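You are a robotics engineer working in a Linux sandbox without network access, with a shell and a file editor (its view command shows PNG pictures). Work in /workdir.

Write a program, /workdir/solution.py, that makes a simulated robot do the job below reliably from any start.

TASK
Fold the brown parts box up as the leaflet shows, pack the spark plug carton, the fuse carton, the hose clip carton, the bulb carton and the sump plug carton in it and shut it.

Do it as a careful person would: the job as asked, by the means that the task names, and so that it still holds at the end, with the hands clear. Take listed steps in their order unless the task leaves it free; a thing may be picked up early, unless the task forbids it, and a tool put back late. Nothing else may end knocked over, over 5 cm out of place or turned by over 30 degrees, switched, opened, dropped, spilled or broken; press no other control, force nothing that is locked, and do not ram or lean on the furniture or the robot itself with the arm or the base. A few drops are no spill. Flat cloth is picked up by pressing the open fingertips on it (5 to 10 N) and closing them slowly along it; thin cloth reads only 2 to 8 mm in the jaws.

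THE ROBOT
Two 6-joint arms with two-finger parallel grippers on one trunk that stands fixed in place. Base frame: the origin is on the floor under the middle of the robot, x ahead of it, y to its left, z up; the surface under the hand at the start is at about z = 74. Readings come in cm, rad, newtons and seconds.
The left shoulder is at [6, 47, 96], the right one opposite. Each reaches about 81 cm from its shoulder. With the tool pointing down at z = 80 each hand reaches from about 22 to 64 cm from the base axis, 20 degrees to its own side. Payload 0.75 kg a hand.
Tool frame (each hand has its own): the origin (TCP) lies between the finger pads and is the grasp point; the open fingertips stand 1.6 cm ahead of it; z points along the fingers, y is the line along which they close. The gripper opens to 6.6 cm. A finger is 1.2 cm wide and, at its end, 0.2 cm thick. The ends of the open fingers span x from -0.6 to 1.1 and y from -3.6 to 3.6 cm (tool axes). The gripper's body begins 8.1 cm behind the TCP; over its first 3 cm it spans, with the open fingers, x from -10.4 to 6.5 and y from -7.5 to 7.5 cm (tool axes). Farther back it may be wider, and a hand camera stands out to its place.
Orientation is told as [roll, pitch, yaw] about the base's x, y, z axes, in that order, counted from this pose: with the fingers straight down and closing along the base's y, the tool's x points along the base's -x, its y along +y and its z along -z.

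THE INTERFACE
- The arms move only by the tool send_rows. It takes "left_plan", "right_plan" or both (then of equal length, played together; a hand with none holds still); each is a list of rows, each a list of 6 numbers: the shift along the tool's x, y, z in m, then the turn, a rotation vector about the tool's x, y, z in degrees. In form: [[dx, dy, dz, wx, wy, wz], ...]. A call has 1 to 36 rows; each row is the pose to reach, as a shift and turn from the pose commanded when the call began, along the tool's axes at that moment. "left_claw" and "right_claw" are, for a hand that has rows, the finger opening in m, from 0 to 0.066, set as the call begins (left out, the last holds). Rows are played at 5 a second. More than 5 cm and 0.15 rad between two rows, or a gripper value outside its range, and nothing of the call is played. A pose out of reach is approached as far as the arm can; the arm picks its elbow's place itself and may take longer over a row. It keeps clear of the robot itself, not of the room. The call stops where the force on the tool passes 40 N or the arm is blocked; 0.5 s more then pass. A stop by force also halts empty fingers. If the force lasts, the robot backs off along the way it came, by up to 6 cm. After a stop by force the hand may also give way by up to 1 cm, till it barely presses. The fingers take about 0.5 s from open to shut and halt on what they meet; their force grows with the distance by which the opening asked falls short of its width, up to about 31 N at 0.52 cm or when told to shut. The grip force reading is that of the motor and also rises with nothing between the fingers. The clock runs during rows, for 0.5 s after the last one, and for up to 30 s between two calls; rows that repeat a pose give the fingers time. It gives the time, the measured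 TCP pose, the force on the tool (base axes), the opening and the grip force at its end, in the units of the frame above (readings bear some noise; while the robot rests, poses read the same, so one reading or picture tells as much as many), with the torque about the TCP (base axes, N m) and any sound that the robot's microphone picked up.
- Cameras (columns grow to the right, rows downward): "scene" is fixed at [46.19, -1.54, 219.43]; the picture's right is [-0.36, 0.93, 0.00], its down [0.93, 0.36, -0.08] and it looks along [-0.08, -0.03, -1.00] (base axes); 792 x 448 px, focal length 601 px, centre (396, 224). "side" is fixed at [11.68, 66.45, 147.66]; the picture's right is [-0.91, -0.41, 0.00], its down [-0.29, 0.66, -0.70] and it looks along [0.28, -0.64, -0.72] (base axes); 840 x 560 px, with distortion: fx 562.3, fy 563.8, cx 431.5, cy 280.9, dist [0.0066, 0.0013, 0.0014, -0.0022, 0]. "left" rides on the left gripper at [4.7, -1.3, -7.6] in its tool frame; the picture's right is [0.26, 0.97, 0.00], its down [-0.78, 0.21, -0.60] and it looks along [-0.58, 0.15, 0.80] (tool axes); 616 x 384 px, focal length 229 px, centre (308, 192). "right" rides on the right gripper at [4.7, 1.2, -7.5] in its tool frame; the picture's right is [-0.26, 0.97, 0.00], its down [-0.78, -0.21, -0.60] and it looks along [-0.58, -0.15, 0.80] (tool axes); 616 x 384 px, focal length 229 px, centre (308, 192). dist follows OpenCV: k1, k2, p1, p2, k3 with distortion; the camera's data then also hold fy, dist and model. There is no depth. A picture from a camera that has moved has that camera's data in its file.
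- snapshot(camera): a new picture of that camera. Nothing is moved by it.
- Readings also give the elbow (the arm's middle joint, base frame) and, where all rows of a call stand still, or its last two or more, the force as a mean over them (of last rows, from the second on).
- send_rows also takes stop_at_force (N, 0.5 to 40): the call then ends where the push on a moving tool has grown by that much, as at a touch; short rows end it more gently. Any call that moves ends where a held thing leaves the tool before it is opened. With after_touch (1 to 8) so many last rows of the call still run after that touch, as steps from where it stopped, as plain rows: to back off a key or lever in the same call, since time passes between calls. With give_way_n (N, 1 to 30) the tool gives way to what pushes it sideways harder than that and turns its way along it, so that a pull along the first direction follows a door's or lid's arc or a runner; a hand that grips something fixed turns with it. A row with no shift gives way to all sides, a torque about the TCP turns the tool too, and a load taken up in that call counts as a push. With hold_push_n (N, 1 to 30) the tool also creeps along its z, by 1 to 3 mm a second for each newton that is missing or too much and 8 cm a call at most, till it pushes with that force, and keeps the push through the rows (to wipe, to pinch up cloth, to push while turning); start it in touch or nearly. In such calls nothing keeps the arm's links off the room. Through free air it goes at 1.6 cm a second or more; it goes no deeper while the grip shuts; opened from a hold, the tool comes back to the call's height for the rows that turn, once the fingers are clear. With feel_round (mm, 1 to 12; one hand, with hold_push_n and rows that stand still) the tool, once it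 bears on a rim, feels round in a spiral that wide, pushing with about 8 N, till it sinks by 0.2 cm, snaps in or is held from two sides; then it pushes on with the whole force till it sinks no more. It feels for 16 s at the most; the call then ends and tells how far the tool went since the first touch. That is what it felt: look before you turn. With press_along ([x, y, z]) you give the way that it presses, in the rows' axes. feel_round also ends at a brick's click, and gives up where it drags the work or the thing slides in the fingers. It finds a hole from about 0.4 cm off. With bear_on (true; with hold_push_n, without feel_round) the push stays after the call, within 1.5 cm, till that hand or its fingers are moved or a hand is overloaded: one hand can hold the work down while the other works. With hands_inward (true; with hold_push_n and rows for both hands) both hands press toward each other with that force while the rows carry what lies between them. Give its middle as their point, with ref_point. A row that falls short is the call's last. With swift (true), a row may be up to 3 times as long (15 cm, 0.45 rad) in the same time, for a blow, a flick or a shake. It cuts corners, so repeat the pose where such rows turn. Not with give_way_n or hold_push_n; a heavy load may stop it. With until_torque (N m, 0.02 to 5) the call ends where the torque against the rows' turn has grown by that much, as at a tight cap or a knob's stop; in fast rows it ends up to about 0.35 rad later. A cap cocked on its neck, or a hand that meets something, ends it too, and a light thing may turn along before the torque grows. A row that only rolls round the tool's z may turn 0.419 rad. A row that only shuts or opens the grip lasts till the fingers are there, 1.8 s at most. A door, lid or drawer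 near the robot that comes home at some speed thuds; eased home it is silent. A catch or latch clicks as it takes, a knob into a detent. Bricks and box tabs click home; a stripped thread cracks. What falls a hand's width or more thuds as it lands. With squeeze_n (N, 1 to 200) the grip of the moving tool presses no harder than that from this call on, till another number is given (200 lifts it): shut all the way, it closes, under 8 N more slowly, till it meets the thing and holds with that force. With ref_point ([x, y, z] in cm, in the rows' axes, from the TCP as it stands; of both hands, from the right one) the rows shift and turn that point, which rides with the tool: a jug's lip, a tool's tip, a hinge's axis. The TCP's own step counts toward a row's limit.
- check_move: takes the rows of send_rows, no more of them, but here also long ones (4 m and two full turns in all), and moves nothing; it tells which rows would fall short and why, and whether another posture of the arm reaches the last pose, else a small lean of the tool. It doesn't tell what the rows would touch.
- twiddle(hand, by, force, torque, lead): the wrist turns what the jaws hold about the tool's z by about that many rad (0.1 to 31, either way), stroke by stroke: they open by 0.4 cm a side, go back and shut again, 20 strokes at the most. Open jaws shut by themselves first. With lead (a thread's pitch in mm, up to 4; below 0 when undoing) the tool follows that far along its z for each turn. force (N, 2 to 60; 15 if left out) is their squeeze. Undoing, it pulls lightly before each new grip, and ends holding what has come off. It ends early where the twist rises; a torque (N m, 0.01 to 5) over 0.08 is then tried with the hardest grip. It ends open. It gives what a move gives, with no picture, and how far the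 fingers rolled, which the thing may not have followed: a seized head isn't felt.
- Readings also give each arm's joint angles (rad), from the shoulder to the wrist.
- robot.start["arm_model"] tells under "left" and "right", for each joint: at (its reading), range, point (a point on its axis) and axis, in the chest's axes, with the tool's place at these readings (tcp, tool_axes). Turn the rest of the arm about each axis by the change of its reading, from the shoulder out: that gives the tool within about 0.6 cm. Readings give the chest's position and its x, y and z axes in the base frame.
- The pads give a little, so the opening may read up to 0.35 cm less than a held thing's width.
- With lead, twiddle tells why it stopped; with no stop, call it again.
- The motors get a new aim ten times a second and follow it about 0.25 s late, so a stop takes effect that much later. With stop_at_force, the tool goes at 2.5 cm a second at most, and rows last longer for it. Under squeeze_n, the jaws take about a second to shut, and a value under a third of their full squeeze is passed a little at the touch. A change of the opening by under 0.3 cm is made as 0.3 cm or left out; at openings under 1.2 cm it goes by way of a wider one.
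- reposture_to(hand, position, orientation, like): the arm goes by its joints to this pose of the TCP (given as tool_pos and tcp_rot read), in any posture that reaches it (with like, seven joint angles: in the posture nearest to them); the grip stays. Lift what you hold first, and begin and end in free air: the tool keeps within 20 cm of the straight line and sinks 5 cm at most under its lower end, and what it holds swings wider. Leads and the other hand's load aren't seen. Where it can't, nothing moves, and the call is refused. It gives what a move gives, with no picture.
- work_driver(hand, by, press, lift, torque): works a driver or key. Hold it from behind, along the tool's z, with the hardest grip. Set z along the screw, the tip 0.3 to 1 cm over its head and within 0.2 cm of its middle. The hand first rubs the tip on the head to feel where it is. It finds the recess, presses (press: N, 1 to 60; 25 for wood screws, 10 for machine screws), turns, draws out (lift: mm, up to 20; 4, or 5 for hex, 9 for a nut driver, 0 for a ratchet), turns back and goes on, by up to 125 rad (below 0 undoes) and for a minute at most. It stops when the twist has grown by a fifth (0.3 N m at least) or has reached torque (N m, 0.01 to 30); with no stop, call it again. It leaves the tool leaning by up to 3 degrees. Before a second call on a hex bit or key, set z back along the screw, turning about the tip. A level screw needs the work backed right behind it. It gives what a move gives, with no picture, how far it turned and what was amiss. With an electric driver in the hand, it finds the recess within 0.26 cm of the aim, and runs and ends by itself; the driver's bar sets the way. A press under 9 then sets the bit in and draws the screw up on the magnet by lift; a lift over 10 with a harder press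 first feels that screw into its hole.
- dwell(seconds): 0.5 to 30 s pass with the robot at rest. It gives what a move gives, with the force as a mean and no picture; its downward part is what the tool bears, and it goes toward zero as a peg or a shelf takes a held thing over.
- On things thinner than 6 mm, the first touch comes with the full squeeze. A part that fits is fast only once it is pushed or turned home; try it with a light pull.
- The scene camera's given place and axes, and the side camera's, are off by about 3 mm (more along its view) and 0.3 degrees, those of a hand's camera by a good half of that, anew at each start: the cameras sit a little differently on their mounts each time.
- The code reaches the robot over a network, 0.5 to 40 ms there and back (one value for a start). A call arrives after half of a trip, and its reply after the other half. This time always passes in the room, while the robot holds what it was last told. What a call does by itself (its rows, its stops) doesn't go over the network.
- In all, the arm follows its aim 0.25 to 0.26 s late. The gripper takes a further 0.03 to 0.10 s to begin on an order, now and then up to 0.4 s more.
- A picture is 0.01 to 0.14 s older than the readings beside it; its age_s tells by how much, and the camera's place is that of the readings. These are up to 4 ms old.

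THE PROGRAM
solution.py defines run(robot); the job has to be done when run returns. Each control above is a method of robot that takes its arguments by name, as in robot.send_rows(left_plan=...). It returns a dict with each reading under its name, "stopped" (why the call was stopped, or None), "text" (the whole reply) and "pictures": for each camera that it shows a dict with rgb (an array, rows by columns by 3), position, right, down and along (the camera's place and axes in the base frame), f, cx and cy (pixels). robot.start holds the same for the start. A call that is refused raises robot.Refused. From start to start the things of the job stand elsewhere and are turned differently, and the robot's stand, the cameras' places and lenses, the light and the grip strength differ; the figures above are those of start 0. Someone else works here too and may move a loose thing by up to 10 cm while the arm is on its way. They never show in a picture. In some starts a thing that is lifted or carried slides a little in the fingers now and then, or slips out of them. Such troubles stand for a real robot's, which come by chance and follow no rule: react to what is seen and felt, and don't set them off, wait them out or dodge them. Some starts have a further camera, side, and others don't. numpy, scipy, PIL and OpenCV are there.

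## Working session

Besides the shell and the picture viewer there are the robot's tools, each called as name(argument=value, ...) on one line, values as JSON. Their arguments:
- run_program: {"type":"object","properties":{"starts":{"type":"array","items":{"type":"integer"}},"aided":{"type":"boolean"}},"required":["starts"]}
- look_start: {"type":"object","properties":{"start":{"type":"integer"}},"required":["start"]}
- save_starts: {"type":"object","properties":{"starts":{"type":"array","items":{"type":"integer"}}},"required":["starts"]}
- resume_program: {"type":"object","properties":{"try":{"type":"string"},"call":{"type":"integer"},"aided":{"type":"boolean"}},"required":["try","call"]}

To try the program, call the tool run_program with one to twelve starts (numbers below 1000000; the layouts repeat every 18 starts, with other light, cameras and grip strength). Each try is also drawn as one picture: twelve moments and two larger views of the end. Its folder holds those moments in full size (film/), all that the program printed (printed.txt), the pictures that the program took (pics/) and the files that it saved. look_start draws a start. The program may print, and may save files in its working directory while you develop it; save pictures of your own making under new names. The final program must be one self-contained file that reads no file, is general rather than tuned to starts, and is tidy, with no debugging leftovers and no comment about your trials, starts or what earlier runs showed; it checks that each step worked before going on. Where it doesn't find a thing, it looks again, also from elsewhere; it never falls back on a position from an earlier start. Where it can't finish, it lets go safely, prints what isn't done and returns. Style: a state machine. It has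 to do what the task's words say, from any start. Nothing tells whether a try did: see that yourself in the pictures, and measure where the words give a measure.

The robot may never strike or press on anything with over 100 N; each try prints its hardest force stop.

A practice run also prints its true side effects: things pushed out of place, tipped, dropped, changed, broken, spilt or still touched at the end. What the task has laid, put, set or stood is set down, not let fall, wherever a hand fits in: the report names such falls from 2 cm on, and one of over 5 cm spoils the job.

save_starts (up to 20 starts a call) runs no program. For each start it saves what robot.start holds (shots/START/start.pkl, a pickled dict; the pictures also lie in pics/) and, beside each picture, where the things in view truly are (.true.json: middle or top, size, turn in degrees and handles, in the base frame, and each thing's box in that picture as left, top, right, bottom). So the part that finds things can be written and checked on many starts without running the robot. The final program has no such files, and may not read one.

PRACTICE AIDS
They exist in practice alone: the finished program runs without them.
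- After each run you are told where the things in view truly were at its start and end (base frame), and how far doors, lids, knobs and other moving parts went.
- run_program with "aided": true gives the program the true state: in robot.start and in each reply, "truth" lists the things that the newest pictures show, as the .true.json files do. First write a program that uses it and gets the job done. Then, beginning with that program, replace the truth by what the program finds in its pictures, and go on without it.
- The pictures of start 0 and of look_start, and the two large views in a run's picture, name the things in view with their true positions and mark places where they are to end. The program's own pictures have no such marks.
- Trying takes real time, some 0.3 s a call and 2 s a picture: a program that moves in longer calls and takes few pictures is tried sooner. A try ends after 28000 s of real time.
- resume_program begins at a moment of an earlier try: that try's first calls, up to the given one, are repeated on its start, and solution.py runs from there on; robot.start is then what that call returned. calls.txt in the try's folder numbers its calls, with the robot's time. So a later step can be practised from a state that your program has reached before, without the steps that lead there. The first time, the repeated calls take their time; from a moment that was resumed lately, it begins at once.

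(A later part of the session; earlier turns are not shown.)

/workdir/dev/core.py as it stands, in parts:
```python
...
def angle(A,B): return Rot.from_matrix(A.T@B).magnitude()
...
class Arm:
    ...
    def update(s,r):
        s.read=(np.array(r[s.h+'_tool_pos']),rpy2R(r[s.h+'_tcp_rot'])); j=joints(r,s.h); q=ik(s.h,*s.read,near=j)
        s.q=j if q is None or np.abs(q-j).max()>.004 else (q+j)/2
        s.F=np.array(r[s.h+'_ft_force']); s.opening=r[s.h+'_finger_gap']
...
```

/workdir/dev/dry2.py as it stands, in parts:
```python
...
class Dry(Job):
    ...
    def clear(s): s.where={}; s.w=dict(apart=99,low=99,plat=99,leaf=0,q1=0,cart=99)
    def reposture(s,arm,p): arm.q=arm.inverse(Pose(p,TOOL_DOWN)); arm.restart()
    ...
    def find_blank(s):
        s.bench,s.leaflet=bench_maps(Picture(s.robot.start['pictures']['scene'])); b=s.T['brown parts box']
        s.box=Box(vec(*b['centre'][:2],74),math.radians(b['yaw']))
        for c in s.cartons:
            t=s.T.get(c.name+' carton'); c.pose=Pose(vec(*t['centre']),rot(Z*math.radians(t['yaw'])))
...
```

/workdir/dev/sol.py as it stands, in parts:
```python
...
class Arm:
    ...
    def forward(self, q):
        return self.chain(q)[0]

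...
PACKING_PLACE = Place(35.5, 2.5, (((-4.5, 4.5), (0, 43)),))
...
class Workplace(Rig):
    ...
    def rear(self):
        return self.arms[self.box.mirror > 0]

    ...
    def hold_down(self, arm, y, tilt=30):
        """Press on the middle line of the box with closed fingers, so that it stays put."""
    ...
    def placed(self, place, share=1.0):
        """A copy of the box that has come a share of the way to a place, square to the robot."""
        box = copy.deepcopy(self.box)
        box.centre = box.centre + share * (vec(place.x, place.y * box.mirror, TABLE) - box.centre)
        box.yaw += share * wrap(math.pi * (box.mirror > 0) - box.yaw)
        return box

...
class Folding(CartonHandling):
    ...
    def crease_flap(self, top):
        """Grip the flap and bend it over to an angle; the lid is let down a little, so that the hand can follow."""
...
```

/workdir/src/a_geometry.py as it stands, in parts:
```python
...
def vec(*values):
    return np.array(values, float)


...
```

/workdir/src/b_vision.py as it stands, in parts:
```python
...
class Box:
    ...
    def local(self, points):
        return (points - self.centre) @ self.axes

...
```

```bash
cd /workdir; cat src/c_*.py; cat src/d_*.py
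```

```text
# ---------------------------------------------------------------- the arms

OPEN = 6.6
FINGERTIP = vec(0.25, 0, 1.6)
FINGERTIP_CORNERS = np.array([(0.85, -OPEN / 2, 1.6), (0.85, OPEN / 2, 1.6)])
TOOL_DOWN = np.diag([-1.0, 1.0, -1.0])
LINKS = np.array([(0, 0, 0), (5.955, 0, 30), (0, 0, 30), (0, 0, 0), (0, 0, 0), (0, 0, 19.97)])
JOINT_RANGE = np.array([(-3.05, 3.05), (-1.81, 1.22), (0.04, 3.1), (-3.05, 3.05), (-1.83, 2.19), (-3.05, 3.05)])
STIFFNESS = vec(43, 265, 227, 30, 80, 20)  # N m / rad
SAG = vec(0, 0.00185, 0.0015, 0.01, 0.0035, 0)  # rad per N m of the arm's own weight
FRICTION = vec(0.0045, 0.002, 0.007, 0.003, 0.0025, 0.003)  # rad by which a joint trails its aim
FRICTION_GAIN = vec(0, 0.001, 0, 0, 0, 0)

Plan = namedtuple('Plan', 'arm rows claw push learn')


def gripper_points(gap):
    """Points on the gripper in its tool frame: rail, both cameras, wrist and fingers."""
    blocks = (((-1.5, 2), (-7.5, 7.5), (-10, -7.2)), ((2, 6.8), (-2.6, 2.6), (-10, -7.2)),
              ((-11.2, -6.5), (-2.2, 2.2), (-13.3, -9)), ((-3, 3), (-3, 3), (-22, -10)))
    fingers = [(0.25 + across * min(0.6 + 0.32 * up, 2.7),
                side * (gap / 2 + 0.07 * up + outer * min(0.2 + 0.43 * up, 2.4)), 1.6 - up)
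               for up in np.arange(0, 8.9, 0.55) for across in (-1, 0, 1) for side in (-1, 1) for outer in (0, 1)]
    return np.vstack([grid(*block, step=1.5) for block in blocks] + [fingers])


class Arm:
    """One arm: its kinematics, its calibration, and aims that make up for its soft joints."""

    def __init__(self, name, reply):
        self.name, self.side = name, 1 if name == 'left' else -1
        self.shoulder = vec(6, 47 * self.side, 96)
        self.joint_axes = np.array([-self.side * Z, Y, Y, -self.side * Z, Y, -self.side * Z])
        self.offset = np.zeros(6)  # true joint angles less the readings
        self.mount = np.zeros(6)  # shift and turn of the camera on the tool
        self.read(reply)
        self.restart()

    def read(self, reply):
        turn = Rotation.from_euler('xyz', reply[self.name + '_tcp_rot']).as_matrix()
        self.reading = Pose(vec(*reply[self.name + '_tool_pos']), turn @ TOOL_DOWN)
        self.q = np.delete(reply[self.name + '_joint angles'], 2)
        implied = self.inverse(self.reading)
        if implied is not None and abs(implied - self.q).max() < 0.004:
            self.q = (self.q + implied) / 2
        self.force = vec(*reply[self.name + '_ft_force'])
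        self.gap = reply[self.name + '_finger_gap']

    def restart(self):
        """Take the place where the arm stands as its aim, as the robot does after a stop."""
        self.wanted, self.goal = self.q, self.pose
        self.sent = self.q + self.lag(self.q, 0)
        self.bias, self.heading, self.push = np.zeros(6), np.zeros(6), np.zeros(3)
        self.learned = np.zeros(6)  # the part of the bias that has not been played yet

    def chain(self, q):
        """The tool's pose, and each joint's axis and a point on it."""
        p, R, axes, pivots = self.shoulder, np.eye(3), [], []
        for angle, axis, link in zip(q, self.joint_axes, LINKS):
            axes.append(R @ axis)
            pivots.append(p)
            R = R @ rot(axis * angle)
            p = p + R @ link
        return Pose(p, R), np.array(axes), np.array(pivots)

    def forward(self, q):
        return self.chain(q)[0]

    @property
    def pose(self):
        return self.forward(self.q + self.offset)

    def wrist(self, pose):
        return pose.p - pose.R @ LINKS[5] - self.shoulder

    def inverse(self, pose):
        wrist, upper, lower = self.wrist(pose), np.linalg.norm(LINKS[1]), LINKS[2, 2]
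        bend = (wrist @ wrist - upper ** 2 - lower ** 2) / (2 * upper * lower)
        if abs(bend) > 1:
            return None
        bend, crook = math.acos(bend), math.atan2(LINKS[1, 0], LINKS[1, 2])
        swing = math.atan2(wrist[1], wrist[0])
        tip = (math.atan2(math.hypot(*wrist[:2]), wrist[2]) - crook
               - math.atan2(lower * math.sin(bend), upper + lower * math.cos(bend)))
        M = (rot(Z * swing) @ rot(Y * (tip + bend + crook))).T @ pose.R
        return vec(swing, tip, bend + crook, math.atan2(M[1, 2], M[0, 2]), math.acos(np.clip(M[2, 2], -1, 1)),
                   math.atan2(M[2, 1], -M[2, 0])) * self.joint_axes.sum(1)

    def reaches(self, pose, margin=0.0):
        q = self.inverse(pose)
        low, high = JOINT_RANGE.T + self.offset
        return q is not None and ((q > low + margin) & (q < high - margin)).all()

    def solve(self, pose):
        """Joint readings at which the tool truly has a pose."""
        if not self.reaches(pose):
            raise Trouble(f'the {self.name} arm cannot reach {np.round(pose.p).tolist()}')
        return self.inverse(pose) - self.offset

    def raised(self, pose, height):
        """A pose lifted by a height, and drawn toward the shoulder if it would be too far."""
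        wrist = self.wrist(pose) + Z * height
        excess = max(0, math.hypot(*wrist[:2]) - math.sqrt(58 ** 2 - wrist[2] ** 2))
        return Pose(pose.p + Z * height - unit(wrist * [1, 1, 0]) * excess, pose.R)

    def lag(self, q, heading):
        """How far the joints stay behind their aims, by weight and by friction."""
        (p, R), axes, pivots = self.chain(q)
        load = np.zeros(6)
        for mass, centre, joints in ((1.2, pivots[2], 2), (0.9, pivots[3], 3), (0.9, p - R @ [1, 0, 12], 6)):
            load[:joints] += mass * 0.098 * np.cross(axes[:joints], centre - pivots[:joints])[:, 2]
        return SAG * load + heading * (FRICTION + FRICTION_GAIN * abs(load))

    def aim(self, q, push):
        """Joint aims that bring the arm to q and let its fingertips push with a force there."""
        self.heading = np.clip(self.heading + (q - self.wanted) / 0.002, -1, 1)
        self.wanted = q
        (p, R), axes, pivots = self.chain(q)
        torque = np.cross(axes, p + R @ FINGERTIP - pivots) @ push / 100
        aims = q + self.lag(q, self.heading) + self.bias + torque / STIFFNESS
        return aims.clip(JOINT_RANGE[:, 0] + 0.012, JOINT_RANGE[:, 1] - 0.012)

    def line(self, poses, step=1.0, turn=0.1, rest=0, claw=None, push=None, learn=False):
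        """Plan straight moves through poses, so many cm and rad a row, then some rows of rest."""
        rows, a = [], self.goal
        for b in poses:
            count = math.ceil(max(1, np.linalg.norm(b.p - a.p) / step, turn_between(a.R, b.R) / turn))
            whole = rotvec(a.R.T @ b.R)
            for share in np.arange(1, count + 1) / count:
                rows.append(self.solve(Pose(a.p + (b.p - a.p) * share, a.R @ rot(whole * share))))
            a = b
        self.goal = a
        return Plan(self, rows + rows[-1:] * rest, claw, push, learn)

    def swing(self, pose, rest=0, claw=None):
        """Plan a move through free air in which all joints turn evenly."""
        followed = self.q + self.lag(self.q, self.heading)
        if not self.push.any() and np.linalg.norm(self.forward(followed).p - self.forward(self.sent).p) > 1.1:
            self.sent = followed  # the robot has cut an aim short
        way = self.solve(pose) - self.wanted
        poses = [self.forward(self.wanted + way * k / 8) for k in range(9)]
        count = math.ceil(8 * max(max(np.linalg.norm(a.p - b.p) / 3.5, turn_between(a.R, b.R) / 0.125, 0.1)
                                  for a, b in zip(poses, poses[1:])))
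        self.goal, self.bias = pose, np.zeros(6)
        rows = [self.wanted + way * min(1, k / count) for k in range(1, count + rest + 1)]
        return Plan(self, rows, claw, np.zeros(3), False)

    def camera(self, on_tool, q):
        """The camera's true pose, from its told pose in the tool frame and the joint readings."""
        p, R = self.forward(q + self.offset)
        return Pose(p + R @ (on_tool.p + self.mount[:3]), R @ rot(self.mount[3:]) @ on_tool.R)


class Rig:
    """Plays the arms' plans on the robot and takes its pictures."""

    def __init__(self, robot):
        self.robot = robot
        self.arms = [Arm(name, robot.start) for name in HANDS]
        self.gains = {camera: white_balance(data) for camera, data in robot.start['pictures'].items()}
        self.scene_pose = None
        self.carrying = None  # the arm that holds a carton, and the pose in which it took it

    def take(self, reply):
        for arm in self.arms:
            arm.read(reply)
        return reply

    def dwell(self, seconds):
        self.take(self.robot.dwell(seconds=seconds))

    def reposture(self, arm, position):
        """Go to a place with the fingers down; afterwards the arm's aim is known exactly."""
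        q = arm.inverse(Pose(position, TOOL_DOWN))
        self.take(self.robot.reposture_to(hand=arm.name, position=position.tolist(), orientation=[0, 0, 0],
                                          like=np.insert(q, 2, 0).tolist()))
        arm.restart()
        arm.sent = q

    def play(self, *plans, **options):
        count = max(len(plan.rows) for plan in plans)
        before = {plan.arm: plan.arm.q for plan in plans}
        aims = []
        for arm, rows, _, push, _ in plans:
            change = 0 if push is None else push - arm.push
            pushes = [arm.push + change * min(1, (k + 1) / min(count, 3)) for k in range(count)]
            aims.append([arm.sent] + [arm.aim(rows[min(k, len(rows) - 1)], pushes[k]) for k in range(count)])
            arm.push = arm.push + change
        rows = self.subdivide(list(before), np.array(aims).swapaxes(0, 1))
        options.update({plan.arm.name + '_claw': plan.claw / 100 for plan in plans if plan.claw is not None})
        while rows:
            rows = rows[self.send(list(before), rows[:36], options):]
        for arm, *_, learn in plans:
            trailing = (abs(arm.q - before[arm]) > 0.004) & (abs(arm.heading) > 0.9)
            arm.learned = 0.8 * (arm.wanted - arm.q) * trailing * learn
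            arm.bias += arm.learned

    @staticmethod
    def subdivide(arms, aims):
        """Rows of joint aims, with rows put in where a step is longer than the robot takes."""
        rows = []
        for a, b in zip(aims, aims[1:]):
            for count in range(1, 40):
                between = [a + (b - a) * k / count for k in range(count + 1)]
                poses = [[arm.forward(row[k]) for row in between] for k, arm in enumerate(arms)]
                if all(np.linalg.norm(m.p - n.p) < 4.5 and turn_between(m.R, n.R) < 0.14
                       for each in poses for m, n in zip(each, each[1:])):
                    break
            rows += between[1:]
        return rows

    def send(self, arms, rows, options):
        """Send rows of joint aims as one call; tell how many of them are done with."""
        plans = {}
        for k, arm in enumerate(arms):
            p, R = arm.forward(arm.sent)
            plans[arm.name + '_plan'] = [vec(*R.T @ (pose.p - p) / 100, *np.degrees(rotvec(R.T @ pose.R))).tolist()
                                         for pose in (arm.forward(row[k]) for row in rows)]
        reply = self.take(self.robot.send_rows(**plans, **options))
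        for k, arm in enumerate(arms):
            arm.sent = rows[-1][k]
        if not reply['stopped']:
            return len(rows)
        lost_hold = 'left the tool' in reply['text']
        if self.carrying or not lost_hold:
            for arm in self.arms:
                arm.restart()
            raise Trouble(reply['stopped'])
        aims = np.array([arm.sent for arm in self.arms])
        for arm in self.arms:
            arm.sent = arm.q + arm.lag(arm.q, 0)
        done = int(re.search(r'in row (\d+)', reply['text'])[1])
        aims[[self.arms.index(arm) for arm in arms]] = rows[min(done, len(rows)) - 1]
        self.send(self.arms, self.subdivide(self.arms, np.array([[arm.sent for arm in self.arms], aims]))[:36], {})
        return done

    def settle(self, arm, tolerance):
        """Shift the aims until the arm's readings meet its goal."""
        for _ in range(3):
            if np.linalg.norm(arm.pose.p - arm.goal.p) < tolerance:
                return
            if arm.force[2] > 14 and arm.pose.p[2] > arm.goal.p[2] + 0.4:
                raise Trouble(f'the {arm.name} hand has come down on something')
            short = arm.wanted - arm.q
            behind = short * arm.heading > 0
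            beyond = ~behind & (abs(short) > 0.0012)
            arm.bias += short * (behind + 0.7 * beyond) - arm.learned
            arm.heading = np.where(beyond, np.sign(short), arm.heading)
            self.play(Plan(arm, [arm.wanted] * 2, None, None, False))

    def picture(self, camera, **known):
        return Picture(self.robot.snapshot(camera=camera)['pictures'][camera], self.gains[camera], **known)

    def hand_picture(self, arm):
        picture = self.picture(arm.name)
        (p, R), (eye, axes) = arm.reading, picture.pose
        picture.on_tool = Pose(R.T @ (eye - p), R.T @ axes)
        picture.pose = arm.camera(picture.on_tool, arm.q)
        picture.slack = (0.5, 1.2) if np.linalg.norm(arm.push) > 3 else (0.15, 0.4)
        return picture

    def scene_picture(self):
        return self.picture('scene', pose=self.scene_pose, slack=(0.03, 0.03))

    def calibrate(self, sightings):
        """Fit joint offsets and camera mounts to each arm's sightings of the blank.

        Gives the shift and the turn about the origin's vertical by which the blank was misplaced.
        """
        def errors(values):
            shift, turn = vec(*values[24:26], 0), rot(Z * values[26])
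            parts = [values / np.concatenate([np.repeat([0.03, 0.2, 0.004], [6, 3, 3])] * 2 + [[0.7, 0.7, 0.007]])]
            for arm, own, (views, tips) in zip(self.arms, values[:24].reshape(2, 12), sightings):
                arm.offset, arm.mount = own[:6], own[6:]
                for q, picture in views:
                    p, R = arm.camera(picture.on_tool, q)
                    parts += [(p - turn @ picture.pose.p - shift) / 0.08, rotvec(R @ (turn @ picture.pose.R).T) / 0.004]
                lens = copy.copy(picture)
                lens.pose = Pose(picture.on_tool.p + own[6:9], rot(own[9:]) @ picture.on_tool.R)
                parts.append((lens.project(FINGERTIP_CORNERS) - tips).ravel() / 0.8)
            return np.concatenate(parts)

        values = least_squares(errors, np.zeros(27), loss='soft_l1', f_scale=2, x_scale='jac').x
        if np.median(abs(errors(values))) > 1.5:
            raise Trouble('the hand cameras disagree about the blank')
        for arm in self.arms:
            arm.goal = arm.forward(arm.wanted + arm.offset)
        return vec(*values[24:26], 0), values[26]


# ---------------------------------------------------------------- moving about the bench

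NO_PUSH = np.zeros(3)
# Where the box is worked on, with y toward the front arm's side, and where hands come low around it.
Place = namedtuple('Place', 'x y room')
FOLDING_PLACE = Place(40.3, 3.6, (((-19, 19), (-24, 26)), ((-3.5, 10), (-34, 0)), ((-4.5, 4.5), (0, 38))))
PACKING_PLACE = Place(35.5, 2.5, (((-4.5, 4.5), (0, 43)),))
ROOM_FOR_BLANK = (((-17.5, 17.5), (-15.5, 27)), ((-12, 12), (-21, 33.5)))
# Offset from the blank's middle, lean away from the arm, lean across, and roll, for the left hand.
CALIBRATION_VIEWS = (((-3, 10, 15), 0.3, 0, 0), ((2, 8, 10), 0.5, 0.4, 70), ((-6, 6, 10), 0, -0.4, -70),
                     ((-3, 2, 10), 0.6, -0.3, -20), ((-2, 6, 9), 0.7, -0.6, 60), ((-4, 14, 11), 0, 0.3, 30))


class Workplace(Rig):
    """Knows where things are, and moves the hands in the box frame.

    The front arm is the one on the front wall's side, the rear arm the one on the lid's.
    """

    def __init__(self, robot):
        super().__init__(robot)
        self.box = self.bench = self.leaflet = None
        self.cartons = [Carton(name) for name in CARTONS]
        self.packed = []

    @property
    def front(self):
        return self.arms[self.box.mirror < 0]

    @property
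    def rear(self):
        return self.arms[self.box.mirror > 0]

    def other(self, arm):
        return self.arms[arm is self.arms[0]]

    def tool(self, point, fingers, x=X, finger=None, gap=OPEN, depth=1.6):
        """The pose that brings to a point the middle between the fingers, or the finger on one side."""
        axes = self.box.axes
        R = frame(axes @ fingers, axes @ x)
        y = 0 if finger is None else gap / 2 * np.sign(R[:, 1] @ axes @ finger)
        return Pose(self.box.world(point) - R @ [FINGERTIP[0], y, depth], R)

    def plan(self, arm, poses, push=None, **how):
        return arm.line(poses, push=None if push is None else self.box.axes @ push, **how)

    def go(self, arm, poses, push=None, **how):
        self.play(self.plan(arm, poses, push, **how))

    def swing(self, arm, pose, **how):
        self.play(arm.swing(pose, **how))

    def rise(self, arm, height, **how):
        self.go(arm, [arm.raised(arm.goal, height)], step=2.5, **how)

    def draw_back(self, arm, distance, **how):
        self.go(arm, [Pose(arm.goal.p - arm.goal.R[:, 2] * distance, arm.goal.R)], step=2.5, **how)

    def relax(self, arm):
        self.go(arm, [arm.goal], NO_PUSH, rest=2)

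    def reach(self, arm, pose, above, claw, tolerance=0.15):
        """Come down on a pose from above and settle there."""
        self.swing(arm, arm.raised(pose, above), claw=claw)
        self.go(arm, [pose], step=2, rest=1, learn=True)
        self.settle(arm, tolerance)

    def pinch(self, arm, what, widest=0.6):
        self.go(arm, [arm.goal], claw=0, rest=4)
        if not 0.08 < arm.gap < widest:
            raise Trouble(f'the fingers missed the {what}')

    def stand_by(self, arm):
        """Wait above the arm's own end of the blank."""
        y, height = (-18, 11) if arm is self.front else (27, 11 + 22 * sin(self.box.angle['back']))
        self.swing(arm, self.tool((0, y, height), lean(22, y * Y)))

    def hold_down(self, arm, y, tilt=30):
        """Press on the middle line of the box with closed fingers, so that it stays put."""
        def fingertips(z):
            return self.tool((0, y, z), lean(tilt, -Y if arm is self.front else Y))

        self.stand_by(self.other(arm))
        self.swing(arm, fingertips(9.5), claw=0, rest=1)
        self.check_box_unmoved()
        self.go(arm, [fingertips(1.5)], step=2, rest=1, learn=True)
        self.settle(arm, 0.3)
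        self.go(arm, [fingertips(0.4)], step=0.3, rest=1)
        self.go(arm, [arm.goal], -22 * Z, rest=2)

    def let_go(self, arm, height=9):
        self.relax(arm)
        self.rise(arm, height)

    def stow(self, *arms):
        """Take hands out over the bench's ends, where they hide nothing."""
        for arm in arms:
            if arm.goal.p[2] < TABLE + 22:
                self.rise(arm, TABLE + 22 - arm.goal.p[2])
        self.play(*(arm.swing(Pose(vec(20, 66 * arm.side, 104), TOOL_DOWN), claw=OPEN) for arm in arms))

    def obstacles(self, but=None, box=None):
        others = [each.points() for each in self.cartons if each is not but]
        return cKDTree(np.vstack([(box or self.box).surface()] + others))

    def crowding(self, arm, pose, gap, obstacles):
        """By how much the gripper comes too near to anything, at a pose and on the way down to it."""
        poses = [arm.raised(pose, height) for height in (3, 7)] + [pose]
        if not all(arm.reaches(each, 0.06) for each in poses):
            return math.inf
        shape = np.tile(gripper_points(gap), (len(poses), 1))
        points = np.vstack([each.p + gripper_points(gap) @ each.R.T for each in poses])
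        (x, _, z), up = points.T, FINGERTIP[2] - shape[:, 2]
        on_leaflet = self.leaflet[map_index(points + X * (1.5 - 0.8 * (z - TABLE))[:, None])]
        distance = np.min([obstacles.query(points, distance_upper_bound=2)[0],
                           np.hypot((x - PLATFORM_EDGE).clip(0), (z - PLATFORM_TOP).clip(0)) - 0.3,
                           np.linalg.norm((points - arm.shoulder)[:, :2], axis=1) - 11,
                           np.where(up > 2, z - TABLE - 0.6, 2), np.where(on_leaflet, -1, 2)], 0)
        return np.max(0.35 + 0.07 * up.clip(0, 10) - distance)

    def pressing(self, arm, tracks, obstacles):
        """Poses in which the closed fingertips press along the first of some tracks that they can.

        The obstacles are given for the beginning, the middle and the end of the way.
        """
        for points, tilt, swing in product(tracks, (22, 32, 10, 42, 50), (0, 30, -30, 60, -60, 90, -90)):
            R = frame(lean(tilt, rot(Z * math.radians(swing)) @ (arm.shoulder - points[0]) * [1, 1, 0]), -X)
            poses = [Pose(point - R @ FINGERTIP, R) for point in points]
            if all(self.crowding(arm, Pose(p + 0.3 * Z, R), 0, near) < 0.1 and arm.inverse(Pose(p, R))[4] > 0.35
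                   for (p, _), near in zip((poses[0], poses[len(poses) // 2], poses[-1]), obstacles)):
                return poses
        raise Trouble(f'the {arm.name} hand cannot press at {np.round(tracks[0][0]).tolist()}')

    # ---- seeing

    def overviews(self):
        """Pictures of the bench: from the fixed cameras, then from the hands, which must be stowed."""
        yield self.scene_picture()
        if 'side' in self.gains:
            yield self.picture('side')
        for arm in self.arms:
            for x, y in ((32, 40), (50, 36), (38, 14)):
                pose = Pose(vec(x, y * arm.side, TABLE), frame(lean(20, arm.side * Y), -X))
                self.swing(arm, arm.raised(pose, 24), claw=OPEN, rest=2)
                yield self.hand_picture(arm)
            self.stow(arm)

    def find_blank(self):
        self.bench, self.leaflet = bench_maps(self.scene_picture())
        for picture in self.overviews():
            box = Box(vec(FOLDING_PLACE.x, 0, TABLE), math.pi)
            if box.search(picture, np.radians(np.arange(0, 360, 3))):
                self.box = Box(box.centre, box.yaw)
                if self.box.fit([picture], shift=(2, 4)) > 0.5:
                    return
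        raise Trouble('the blank is not to be seen')

    def sight_blank(self, arm):
        """Locate the hand's camera against the blank from several poses, and its fingertips."""
        views, pictures = [], []
        for offset, away, across, roll in CALIBRATION_VIEWS:
            point = self.box.centre + vec(*offset) * [1, arm.side, 1]
            out = unit((point - arm.shoulder) * [1, 1, 0])
            axes = frame(-Z + out * away + np.cross(Z, out) * across * arm.side,
                         rot(Z * math.radians(roll * arm.side)) @ -out)
            self.swing(arm, arm.raised(Pose(point, axes), 0), claw=OPEN, rest=2)
            picture = self.hand_picture(arm)
            pictures.append(picture)
            expected = picture.project(arm.pose.p + FINGERTIP_CORNERS @ arm.pose.R.T)
            picture.slack = (2, 8)
            if self.box.fit([picture], shift=(1e-3, 1e-3), reaches=(40, 30, 20, 12, 8, 5, 4, 3, 3)) > 0.45:
                views.append((arm.q, picture))
        self.stow(arm)
        if len(views) < 4:
            raise Trouble(f'the {arm.name} camera does not find the blank')
        return views, fingertip_pixels(pictures, expected)

    def calibrate_on_blank(self):
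        shift, turn = self.calibrate([self.sight_blank(arm) for arm in self.arms])
        self.box.centre, self.box.yaw = rot(Z * turn) @ self.box.centre + shift, self.box.yaw + turn
        scene = self.scene_picture()
        scene.slack = (0.35, 0.3)
        if self.box.fit([scene], shift=(1e-3, 1e-3), reaches=(8, 6, 4, 3, 3)) < 0.5:
            raise Trouble('the blank has been moved')
        self.scene_pose = scene.pose

    def find_cartons(self):
        """Locate every carton that is not packed yet; the hands must be stowed."""
        missing = [carton for carton in self.cartons if carton not in self.packed]
        for picture in self.overviews():
            missing = [carton for carton in missing if not carton.search(picture, self.bench)]
            if not missing:
                return self.stow_all()
        raise Trouble(f'the {missing[0].name} carton is not to be seen')

    def stow_all(self, but=None):
        out = [arm for arm in self.arms if arm is not but and abs(arm.goal.p[1]) < 62]
        if out:
            self.stow(*out)

    def look(self, ranges=None, viewer=None):
        """Update the box's pose, and the angles of the hinges named with the range each may be in.

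        If an angle stays in doubt, the viewer, a free hand, looks again from higher up.
        """
        ranges, pictures = ranges or {}, []
        for again in (False, True):
            if again:
                self.rise(viewer, 7, claw=OPEN, rest=1)
            pictures += [self.hand_picture(arm) for arm in self.arms if abs(arm.goal.p[1]) < 45]
            pictures.append(self.scene_picture())
            if self.box.fit(pictures, ignore=ranges) < 0.3:
                self.find_box_again(pictures, ranges)
            lead = min([self.box.scan(pictures, hinge, *span) for hinge, span in ranges.items()], default=99)
            self.box.fit(pictures, loose=ranges, reaches=(5, 4, 3))
            if lead > 5 or viewer is None:
                break
        return self.box.angle

    def check_box_unmoved(self):
        centre, yaw = self.box.centre, self.box.yaw
        self.look()
        if np.linalg.norm(self.box.centre - centre) + 15 * abs(wrap(self.box.yaw - yaw)) > 2.5:
            raise Trouble('the box has been moved')

    def find_box_again(self, pictures, ranges):
        for picture in pictures[::-1]:
            box = copy.deepcopy(self.box)
            if (box.search(picture, box.yaw + np.radians(np.arange(-45, 46, 3)))
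                    and box.fit(pictures, ignore=ranges, shift=(2, 5)) > 0.3):
                self.box = box
                return
        raise Trouble('the box is not to be seen')

    # ---- shifting the box

    def placed(self, place, share=1.0):
        """A copy of the box that has come a share of the way to a place, square to the robot."""
        box = copy.deepcopy(self.box)
        box.centre = box.centre + share * (vec(place.x, place.y * box.mirror, TABLE) - box.centre)
        box.yaw += share * wrap(math.pi * (box.mirror > 0) - box.yaw)
        return box

    def is_at(self, place, slack):
        """Whether the box is square, and near enough to a place."""
        goal = self.placed(place)
        off = vec(*(goal.centre - self.box.centre)[:2], math.degrees(goal.yaw - self.box.yaw))
        return (abs(off) < slack * vec(1.0, 1.1, 3.0)).all()

    def drag_box(self, place):
        """Press a fingertip of each hand on the card and slide it to a place."""
        boxes = [self.placed(place, share) for share in np.linspace(0, 1, 13)]
        obstacles = [self.obstacles(box=box) for box in boxes[::6]]
        front = (-3, 0, 3) if self.box.angle['front'] > 5 else (-15, -10, -3)
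        front, rear = ((-3,), (5,)) if self.box.angle['back'] > 5 else (front, (24, 17, 10))
        paths = {arm: self.pressing(arm, [[box.world((0, y, 0.4)) for box in boxes] for y in choices], obstacles)
                 for arm, choices in ((self.front, front), (self.rear, rear))}
        for arm, path in paths.items():
            self.swing(arm, arm.raised(path[0], 10), claw=0)
        self.look()
        if np.linalg.norm(self.box.centre - boxes[0].centre) > 1.5:
            return
        self.play(*(arm.line([arm.raised(path[0], 1)], step=2, rest=1, learn=True) for arm, path in paths.items()))
        self.play(*(arm.line(path[:1], step=0.3, rest=2, push=-8 * Z) for arm, path in paths.items()))
        ways = {arm: (path[-1].p - path[0].p) / max(0.7, np.linalg.norm(path[-1].p - path[0].p))
                for arm, path in paths.items()}
        self.play(*(arm.line(path[1:] + [Pose(path[-1].p + 0.3 * ways[arm], path[-1].R)], step=2, rest=1,
                             push=5 * ways[arm] - 11 * Z) for arm, path in paths.items()))
        self.box = boxes[-1]
        self.play(*(arm.line([arm.goal], rest=2, push=NO_PUSH) for arm in paths))
        self.play(*(arm.line([arm.raised(arm.goal, 11)], step=2.5) for arm in paths))
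        self.look()

    def room_needed(self, place):
        """Map of where the blank slides on its way to a place, and where the hands come low there."""
        needed = np.zeros(MAP_POINTS.shape[:2], bool)
        for share in np.linspace(0, 1, 9):
            local = self.placed(place, share).local(MAP_POINTS)
            for (x0, x1), (y0, y1) in ROOM_FOR_BLANK + place.room * int(share):
                needed |= (local[..., 0] > x0) & (local[..., 0] < x1) & (local[..., 1] > y0) & (local[..., 1] < y1)
        return needed
```

```bash
cd /workdir; ls runs/086_start73; sed -n 548,606p runs/086_start73/calls.txt | cut -c1-200; cat runs/086_start73/printed.txt; cat dev/dry2.py
```

```text
calls.txt
film
film.png
pics
printed.txt
solution.py
548 886.2 s send_rows
549 886.2 s snapshot
550 886.3 s snapshot
551 886.3 s snapshot
552 890.7 s send_rows
553 892.0 s send_rows
554 893.5 s send_rows
555 895.7 s send_rows
556 897.4 s send_rows
557 899.2 s send_rows
558 899.9 s send_rows
559 901.0 s send_rows
560 910.5 s dwell
561 912.9 s send_rows
562 914.4 s send_rows
563 914.5 s snapshot
564 914.5 s snapshot
565 914.6 s snapshot
566 917.9 s send_rows
567 920.1 s send_rows
568 921.4 s send_rows
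569 922.4 s send_rows
570 923.9 s send_rows
571 926.0 s send_rows
572 927.3 s send_rows
573 936.8 s dwell
574 937.6 s send_rows
575 938.7 s send_rows
576 939.9 s send_rows
577 944.2 s send_rows
578 944.2 s snapshot
579 944.3 s snapshot
580 944.3 s snapshot
581 947.6 s send_rows
582 948.9 s send_rows
583 949.9 s send_rows
584 951.4 s send_rows
585 953.1 s send_rows
586 954.3 s send_rows
587 963.8 s dwell
588 966.6 s send_rows
589 967.7 s send_rows
590 968.9 s send_rows
591 973.9 s send_rows
592 975.0 s send_rows
593 976.1 s send_rows
594 977.3 s send_rows
595 978.4 s send_rows
596 979.7 s send_rows
597 980.8 s send_rows
598 981.9 s send_rows
599 983.2 s send_rows
600 989.3 s send_rows
601 992.8 s send_rows
602 992.8 s snapshot
603 993.0 s snapshot
604 997.7 s send_rows
605 997.7 s snapshot
606 997.7 s snapshot
Could not fold the lid's wings in and crease its flap: stopped in row 23 (left hand): the force on the tool passed its limit at 53 N (the readings are from after the stop); the commanded pose is now the measured one
The box is folded, packed and shut.
"""dry run: ideal arms, truth instead of vision"""
import traceback,sys,json,pickle,time
from sol import *
from scipy.spatial.distance import cdist
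np.set_printoptions(precision=1,suppress=True,linewidth=200)
class Fake:
    class Refused(Exception): pass
    def __init__(s,n): s.start=pickle.load(open(f'/workdir/shots/{n}/start.pkl','rb'))
def truth(n):
    import glob
    T={}
    for f in glob.glob(f'/workdir/shots/{n}/pics/*.true.json'): T.update({t['name']:t for t in json.load(open(f))['things']})
    return T
REST={'side':92,'front ear':88,'back ear':95,'wing':95,'flap':76}
class Dry(Job):
    TRIES=1
    def __init__(s,n,verbose=0):
        super().__init__(Fake(n)); s.T=truth(n); s.verbose=verbose; s.t=0; s.calls=0; s.npic=0; s.clear(); s.moves=[]; s.stack=[]
    def clear(s): s.where={}; s.w=dict(apart=99,low=99,plat=99,leaf=0,q1=0,cart=99)
    def reposture(s,arm,p): arm.q=arm.inverse(Pose(p,TOOL_DOWN)); arm.restart()
    def dwell(s,t): s.t+=t; s.calls+=1
    def settle(s,*a): s.t+=1; s.calls+=1
    def find_blank(s):
        s.bench,s.leaflet=bench_maps(Picture(s.robot.start['pictures']['scene'])); b=s.T['brown parts box']
        s.box=Box(vec(*b['centre'][:2],74),math.radians(b['yaw']))
        for c in s.cartons:
            t=s.T.get(c.name+' carton'); c.pose=Pose(vec(*t['centre']),rot(Z*math.radians(t['yaw'])))
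    def calibrate_on_blank(s):
        for arm in s.arms:
            for offset, away, across, roll in CALIBRATION_VIEWS:
                point = s.box.centre + vec(*offset) * [1, arm.side, 1]
                out = unit((point - arm.shoulder) * [1, 1, 0])
                axes = frame(-Z + out * away + np.cross(Z, out) * across * arm.side, rot(Z * math.radians(roll * arm.side)) @ -out)
                s.swing(arm, arm.raised(Pose(point, axes), 0), claw=OPEN, rest=2)
            s.stow(arm)
    def find_cartons(s): pass
    def spot(s,*a): s.npic+=1; return 0.
    def hand_picture(s,a): return None
    def cartons_show(s): return False
    def look(s,ranges=None,viewer=None):
        s.npic+=3
        for h in ranges or {}:
            if h in('back','lid'): s.box.angle[h]={'back':43,'lid':12}[h] if s.stack!=['shut'] else 90
            elif 'wing' in h and ranges[h][1]==120: s.box.angle[h]=62
            elif ranges[h][1]<=45: s.box.angle[h]=20
            elif ranges[h][1]>100: s.box.angle[h]=[v for k,v in REST.items() if k in h][0]
        return s.box.angle
    def pinch(s,arm,what,*a): s.go(arm,[arm.goal],claw=0,rest=4)
    def transfer(s,c,plan,*a):
        s.moves.append(f'{c.name}:{plan.arm.name[0]}:{plan.cost:.1f}'); s.cw=c.size[1]; c.fit=lambda *a:(None,0); s.cur=c
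        r=super().transfer(c,plan,*a); s.cw=0; s.cur=None; return r
    def slide(s,c): s.moves.append(f'SLIDE {c.name}'); s.cur=c; super().slide(c); s.cur=None
    cw=0; cur=None
    def clamp_front(s): s.cw=1; super().clamp_front(); s.cw=0
    def play(s,*plans,**o):
        n=max(len(p.rows) for p in plans); w=s.w; s.t+=n*.2+.5; s.calls+=1
        for p in plans:
            if p.claw is not None: p.arm.gap=max(p.claw,s.cw)
            if p.push is not None: p.arm.push=p.push
        if s.box is None or s.cartons[0].pose is None: return
        others=cKDTree(np.vstack([c.points() for c in s.cartons if c is not s.cur and c not in s.packed]+[np.zeros((1,3))]))
        for k in range(n):
            for p in plans:
                A=p.arm; q=p.rows[min(k,len(p.rows)-1)]
                if abs(q-A.wanted).max()>.5: print('JUMP',s.stack,A.name,A.wanted,q)
                A.q=A.wanted=q; w['q1']=max(w['q1'],q[1])
            P={A:A.pose.p+gripper_points(A.gap)@A.pose.R.T for A in s.arms}
            old=dict(w)
            if np.linalg.norm(s.arms[0].pose.p-s.arms[1].pose.p)<35: w['apart']=min(w['apart'],cdist(*P.values()).min())
            for p in plans:
                A=p.arm; x=P[A]; b=x[gripper_points(A.gap)[:,2]<-7]; w['low']=min(w['low'],b[:,2].min()-74)
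                w['plat']=min(w['plat'],np.hypot((x[:,0]-18).clip(0),(x[:,2]-83.3).clip(0)).min()); w['leaf']=max(w['leaf'],(x[:,0]-.8*(x[:,2]-74))[abs(x[:,1])<46].max(initial=0))
                w['cart']=min(w['cart'],others.query(x,distance_upper_bound=9)[0].min())
            for key in w:
                if w[key]!=old[key]: s.where[key]=' '.join(f'{f.name}:{f.lineno}' for f in traceback.extract_stack()[:-1] if 'sol.py' in f.filename and f.name not in('run','go','swing'))[-75:]+f' row {k}/{n}'
def traced(name):
    def f(s,*a,**k):
        s.clear(); s.stack=[name]; t=s.t
        try: return getattr(Job,name)(s,*a,**k)
        finally:
            w=s.w; bad=[f'\n        {k} {s.where[k]}' for k,b in dict(apart=w['apart']<1.3,low=w['low']<1.5,plat=w['plat']<1.3,leaf=w['leaf']>59.5 and name!='pack',cart=w['cart']<1).items() if b]
            if s.verbose or bad: print('  ',name,f't {s.t-t:.0f}',' '.join(f'{k} {v:.1f}' if k!='q1' else f'q1 {v:.2f}' for k,v in w.items()),*bad)
    return f
for x in list(State)[:-1]: setattr(Dry,x.name.lower(),traced(x.name.lower()))
if __name__=='__main__':
    for n in map(int,sys.argv[2:]):
        t0=time.time(); g=Dry(n,int(sys.argv[1])); print('start',n); g.run(); print('  t %.0f calls %d pics %d cpu %.0f'%(g.t,g.calls,g.npic,time.time()-t0),g.moves)
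```

```bash
cd /workdir/dev; cat > t_flap.py <<'E'
from dry2 import *
import itertools
n=int(sys.argv[1])
for back,lid,top in itertools.product((26,33,43,50),(0,12),(122,137,152)):
    g=Dry(n); g.stack=['wings']
    for a in g.arms: g.reposture(a,vec(20,66*a.side,104))
    g.find_blank(); g.box=g.placed(PACKING_PLACE); g.box.angle.update(back=back,lid=lid,flap=20 if top==122 else 55)
    g.look=lambda *a,**k:g.box.angle
    g.hold_down(g.front,0.5,28)
    log=[]
    play=g.play
    def spy(*plans,**o):
        g.clear(); play(*plans,**o)
        p=plans[0]; Q=np.array(p.rows); P=np.array([p.arm.forward(q).p for q in Q]); L=g.box.local(P)
        log.append(f'{len(Q)}r ap{g.w["apart"]:.0f} q5min {Q[:,4].min():.2f} dq4 {Q[-1,3]-Q[0,3]:.1f} ymin {L[:,1].min():.0f}')
    g.play=spy
    try: g.crease_flap(top)
    except Trouble as t: print(t)
    print(g.rear.name,back,lid,top,' | '.join(log[i] for i in (0,4,5,-2,-1) if i<len(log)))
E
python t_flap.py 1
```

```text
JUMP ['wings'] right [ 0.6  0.   2.5  1.9  0.2 -1.2] [ 0.6  0.   2.4  1.1  0.1 -0.3]
JUMP ['wings'] right [ 0.6  0.   2.4  1.1  0.1 -0.3] [ 0.7  0.   2.4 -0.1  0.2  0.8]
right 26 0 122 8r ap22 q5min 0.52 dq4 1.1 ymin 26 | 21r ap3 q5min 0.10 dq4 -3.0 ymin 19 | 10r ap5 q5min 0.81 dq4 0.2 ymin 20 | 3r ap15 q5min 0.87 dq4 0.0 ymin 23 | 7r ap17 q5min 0.99 dq4 0.8 ymin 25
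right 26 0 137 6r ap21 q5min 0.67 dq4 -0.7 ymin 26 | 21r ap1 q5min 0.53 dq4 -0.4 ymin 19 | 20r ap1 q5min 0.99 dq4 0.3 ymin 19 | 3r ap12 q5min 1.04 dq4 0.0 ymin 22 | 8r ap15 q5min 1.04 dq4 0.9 ymin 23
right 26 0 152 6r ap21 q5min 0.67 dq4 -0.7 ymin 26 | 21r ap0 q5min 0.55 dq4 -0.6 ymin 19 | 20r ap0 q5min 1.15 dq4 0.4 ymin 19 | 3r ap10 q5min 1.21 dq4 0.0 ymin 20 | 10r ap12 q5min 1.04 dq4 0.9 ymin 22
JUMP ['wings'] right [ 0.6 -0.   2.4  1.3  0.2 -0.5] [ 0.7 -0.   2.4  0.4  0.2  0.4]
JUMP ['wings'] right [ 0.7 -0.   2.4  0.4  0.2  0.4] [ 0.7  0.   2.3 -0.1  0.2  0.9]
right 26 12 122 4r ap23 q5min 0.36 dq4 0.1 ymin 27 | 21r ap3 q5min 0.15 dq4 -1.3 ymin 19 | 10r ap5 q5min 1.13 dq4 0.2 ymin 20 | 3r ap11 q5min 1.18 dq4 0.0 ymin 20 | 9r ap14 q5min 1.04 dq4 0.9 ymin 21
right 26 12 137 6r ap19 q5min 1.01 dq4 -0.7 ymin 22 | 21r ap1 q5min 0.86 dq4 -0.4 ymin 19 | 10r ap1 q5min 1.29 dq4 0.3 ymin 19 | 3r ap9 q5min 1.34 dq4 0.0 ymin 18 | 10r ap11 q5min 1.04 dq4 0.9 ymin 20
right 26 12 152 6r ap19 q5min 1.01 dq4 -0.7 ymin 22 | 21r ap0 q5min 0.87 dq4 -0.6 ymin 19 | 10r ap0 q5min 1.44 dq4 0.4 ymin 19 | 3r ap7 q5min 1.49 dq4 0.0 ymin 17 | 12r ap9 q5min 1.04 dq4 1.0 ymin 19
JUMP ['wings'] right [ 0.6  0.   2.5  1.9  0.3 -1.1] [ 0.6 -0.   2.4  1.4  0.2 -0.6]
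JUMP ['wings'] right [ 0.6 -0.   2.4  1.4  0.2 -0.6] [ 0.7 -0.   2.4  0.4  0.1  0.4]
JUMP ['wings'] right [ 0.7 -0.   2.4  0.4  0.1  0.4] [ 0.7  0.   2.3 -0.1  0.2  0.9]
right 33 0 122 6r ap23 q5min 0.37 dq4 0.5 ymin 26 | 21r ap3 q5min 0.14 dq4 -2.2 ymin 19 | 10r ap5 q5min 1.02 dq4 0.2 ymin 20 | 3r ap13 q5min 1.07 dq4 0.0 ymin 21 | 8r ap16 q5min 1.11 dq4 0.8 ymin 22
right 33 0 137 6r ap20 q5min 0.89 dq4 -0.7 ymin 24 | 21r ap1 q5min 0.74 dq4 -0.4 ymin 19 | 10r ap1 q5min 1.18 dq4 0.3 ymin 19 | 3r ap11 q5min 1.24 dq4 0.0 ymin 19 | 9r ap13 q5min 1.11 dq4 0.9 ymin 21
right 33 0 152 6r ap20 q5min 0.89 dq4 -0.7 ymin 24 | 21r ap0 q5min 0.76 dq4 -0.6 ymin 19 | 20r ap0 q5min 1.34 dq4 0.4 ymin 19 | 3r ap9 q5min 1.39 dq4 0.0 ymin 18 | 11r ap10 q5min 1.11 dq4 0.9 ymin 20
right 33 12 122 5r ap23 q5min 0.51 dq4 -0.3 ymin 26 | 21r ap3 q5min 0.35 dq4 -0.7 ymin 19 | 10r ap5 q5min 1.32 dq4 0.2 ymin 19 | 3r ap10 q5min 1.38 dq4 0.0 ymin 17 | 10r ap12 q5min 1.11 dq4 0.9 ymin 19
right 33 12 137 7r ap17 q5min 1.13 dq4 -0.8 ymin 20 | 21r ap1 q5min 1.05 dq4 -0.4 ymin 19 | 10r ap1 q5min 1.47 dq4 0.3 ymin 19 | 3r ap8 q5min 1.53 dq4 0.0 ymin 16 | 11r ap10 q5min 1.11 dq4 0.9 ymin 18
right 33 12 152 7r ap17 q5min 1.13 dq4 -0.8 ymin 20 | 21r ap0 q5min 1.07 dq4 -0.6 ymin 19 | 10r ap0 q5min 1.61 dq4 0.4 ymin 19 | 3r ap6 q5min 1.67 dq4 0.0 ymin 15 | 13r ap7 q5min 1.11 dq4 1.0 ymin 17
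right 43 0 122 4r ap23 q5min 0.49 dq4 -0.2 ymin 26 | 21r ap3 q5min 0.32 dq4 -0.7 ymin 19 | 10r ap4 q5min 1.30 dq4 0.2 ymin 19 | 3r ap10 q5min 1.35 dq4 0.0 ymin 17 | 9r ap14 q5min 1.21 dq4 0.8 ymin 19
right 43 0 137 7r ap17 q5min 1.19 dq4 -0.7 ymin 20 | 21r ap1 q5min 1.03 dq4 -0.4 ymin 19 | 10r ap1 q5min 1.45 dq4 0.3 ymin 19 | 3r ap8 q5min 1.51 dq4 0.0 ymin 16 | 11r ap11 q5min 1.21 dq4 0.9 ymin 18
right 43 0 152 7r ap17 q5min 1.19 dq4 -0.7 ymin 20 | 21r ap0 q5min 1.04 dq4 -0.6 ymin 19 | 10r ap0 q5min 1.59 dq4 0.4 ymin 19 | 3r ap6 q5min 1.65 dq4 0.0 ymin 15 | 12r ap8 q5min 1.21 dq4 1.0 ymin 17
right 43 12 122 5r ap20 q5min 0.80 dq4 -0.5 ymin 22 | 21r ap3 q5min 0.65 dq4 -0.5 ymin 19 | 10r ap4 q5min 1.59 dq4 0.2 ymin 17 | 3r ap7 q5min 1.64 dq4 0.0 ymin 13 | 11r ap10 q5min 1.21 dq4 0.9 ymin 15
right 43 12 137 9r ap14 q5min 1.24 dq4 -0.8 ymin 15 | 11r ap1 q5min 1.37 dq4 -0.4 ymin 18 | 10r ap1 q5min 1.73 dq4 0.2 ymin 16 | 3r ap5 q5min 1.78 dq4 0.0 ymin 12 | 12r ap8 q5min 1.21 dq4 1.0 ymin 14
right 43 12 152 9r ap14 q5min 1.24 dq4 -0.8 ymin 15 | 21r ap0 q5min 1.33 dq4 -0.5 ymin 18 | 10r ap0 q5min 1.85 dq4 0.3 ymin 16 | 3r ap3 q5min 1.91 dq4 -0.0 ymin 12 | 13r ap5 q5min 1.21 dq4 1.1 ymin 13
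right 50 0 122 5r ap21 q5min 0.68 dq4 -0.4 ymin 23 | 21r ap3 q5min 0.53 dq4 -0.5 ymin 19 | 10r ap4 q5min 1.49 dq4 0.2 ymin 18 | 3r ap9 q5min 1.54 dq4 0.0 ymin 15 | 10r ap12 q5min 1.26 dq4 0.9 ymin 17
right 50 0 137 8r ap16 q5min 1.28 dq4 -0.8 ymin 17 | 21r ap1 q5min 1.22 dq4 -0.4 ymin 19 | 10r ap1 q5min 1.63 dq4 0.3 ymin 17 | 3r ap6 q5min 1.69 dq4 0.0 ymin 13 | 12r ap9 q5min 1.26 dq4 1.0 ymin 15
right 50 0 152 8r ap16 q5min 1.28 dq4 -0.8 ymin 17 | 21r ap0 q5min 1.23 dq4 -0.6 ymin 18 | 10r ap0 q5min 1.77 dq4 0.3 ymin 17 | 3r ap4 q5min 1.82 dq4 -0.0 ymin 12 | 13r ap7 q5min 1.26 dq4 1.0 ymin 14
right 50 12 122 5r ap18 q5min 1.01 dq4 -0.6 ymin 19 | 21r ap3 q5min 0.85 dq4 -0.4 ymin 18 | 10r ap4 q5min 1.77 dq4 0.1 ymin 15 | 3r ap6 q5min 1.83 dq4 -0.0 ymin 11 | 12r ap9 q5min 1.26 dq4 1.0 ymin 13
right 50 12 137 9r ap12 q5min 1.31 dq4 -0.8 ymin 12 | 13r ap1 q5min 1.54 dq4 -0.4 ymin 16 | 10r ap1 q5min 1.90 dq4 0.2 ymin 14 | 3r ap4 q5min 1.96 dq4 -0.0 ymin 10 | 13r ap6 q5min 1.26 dq4 1.1 ymin 11
the right arm cannot reach [33.0, -7.0, 95.0]
right 50 12 152 9r ap12 q5min 1.31 dq4 -0.8 ymin 12 | 21r ap0 q5min 1.52 dq4 -0.5 ymin 16 | 10r ap0 q5min 2.02 dq4 0.2 ymin 14 | 10r ap0 q5min 2.02 dq4 0.2 ymin 14 | 2r ap2 q5min 2.02 dq4 0.0 ymin 14
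```

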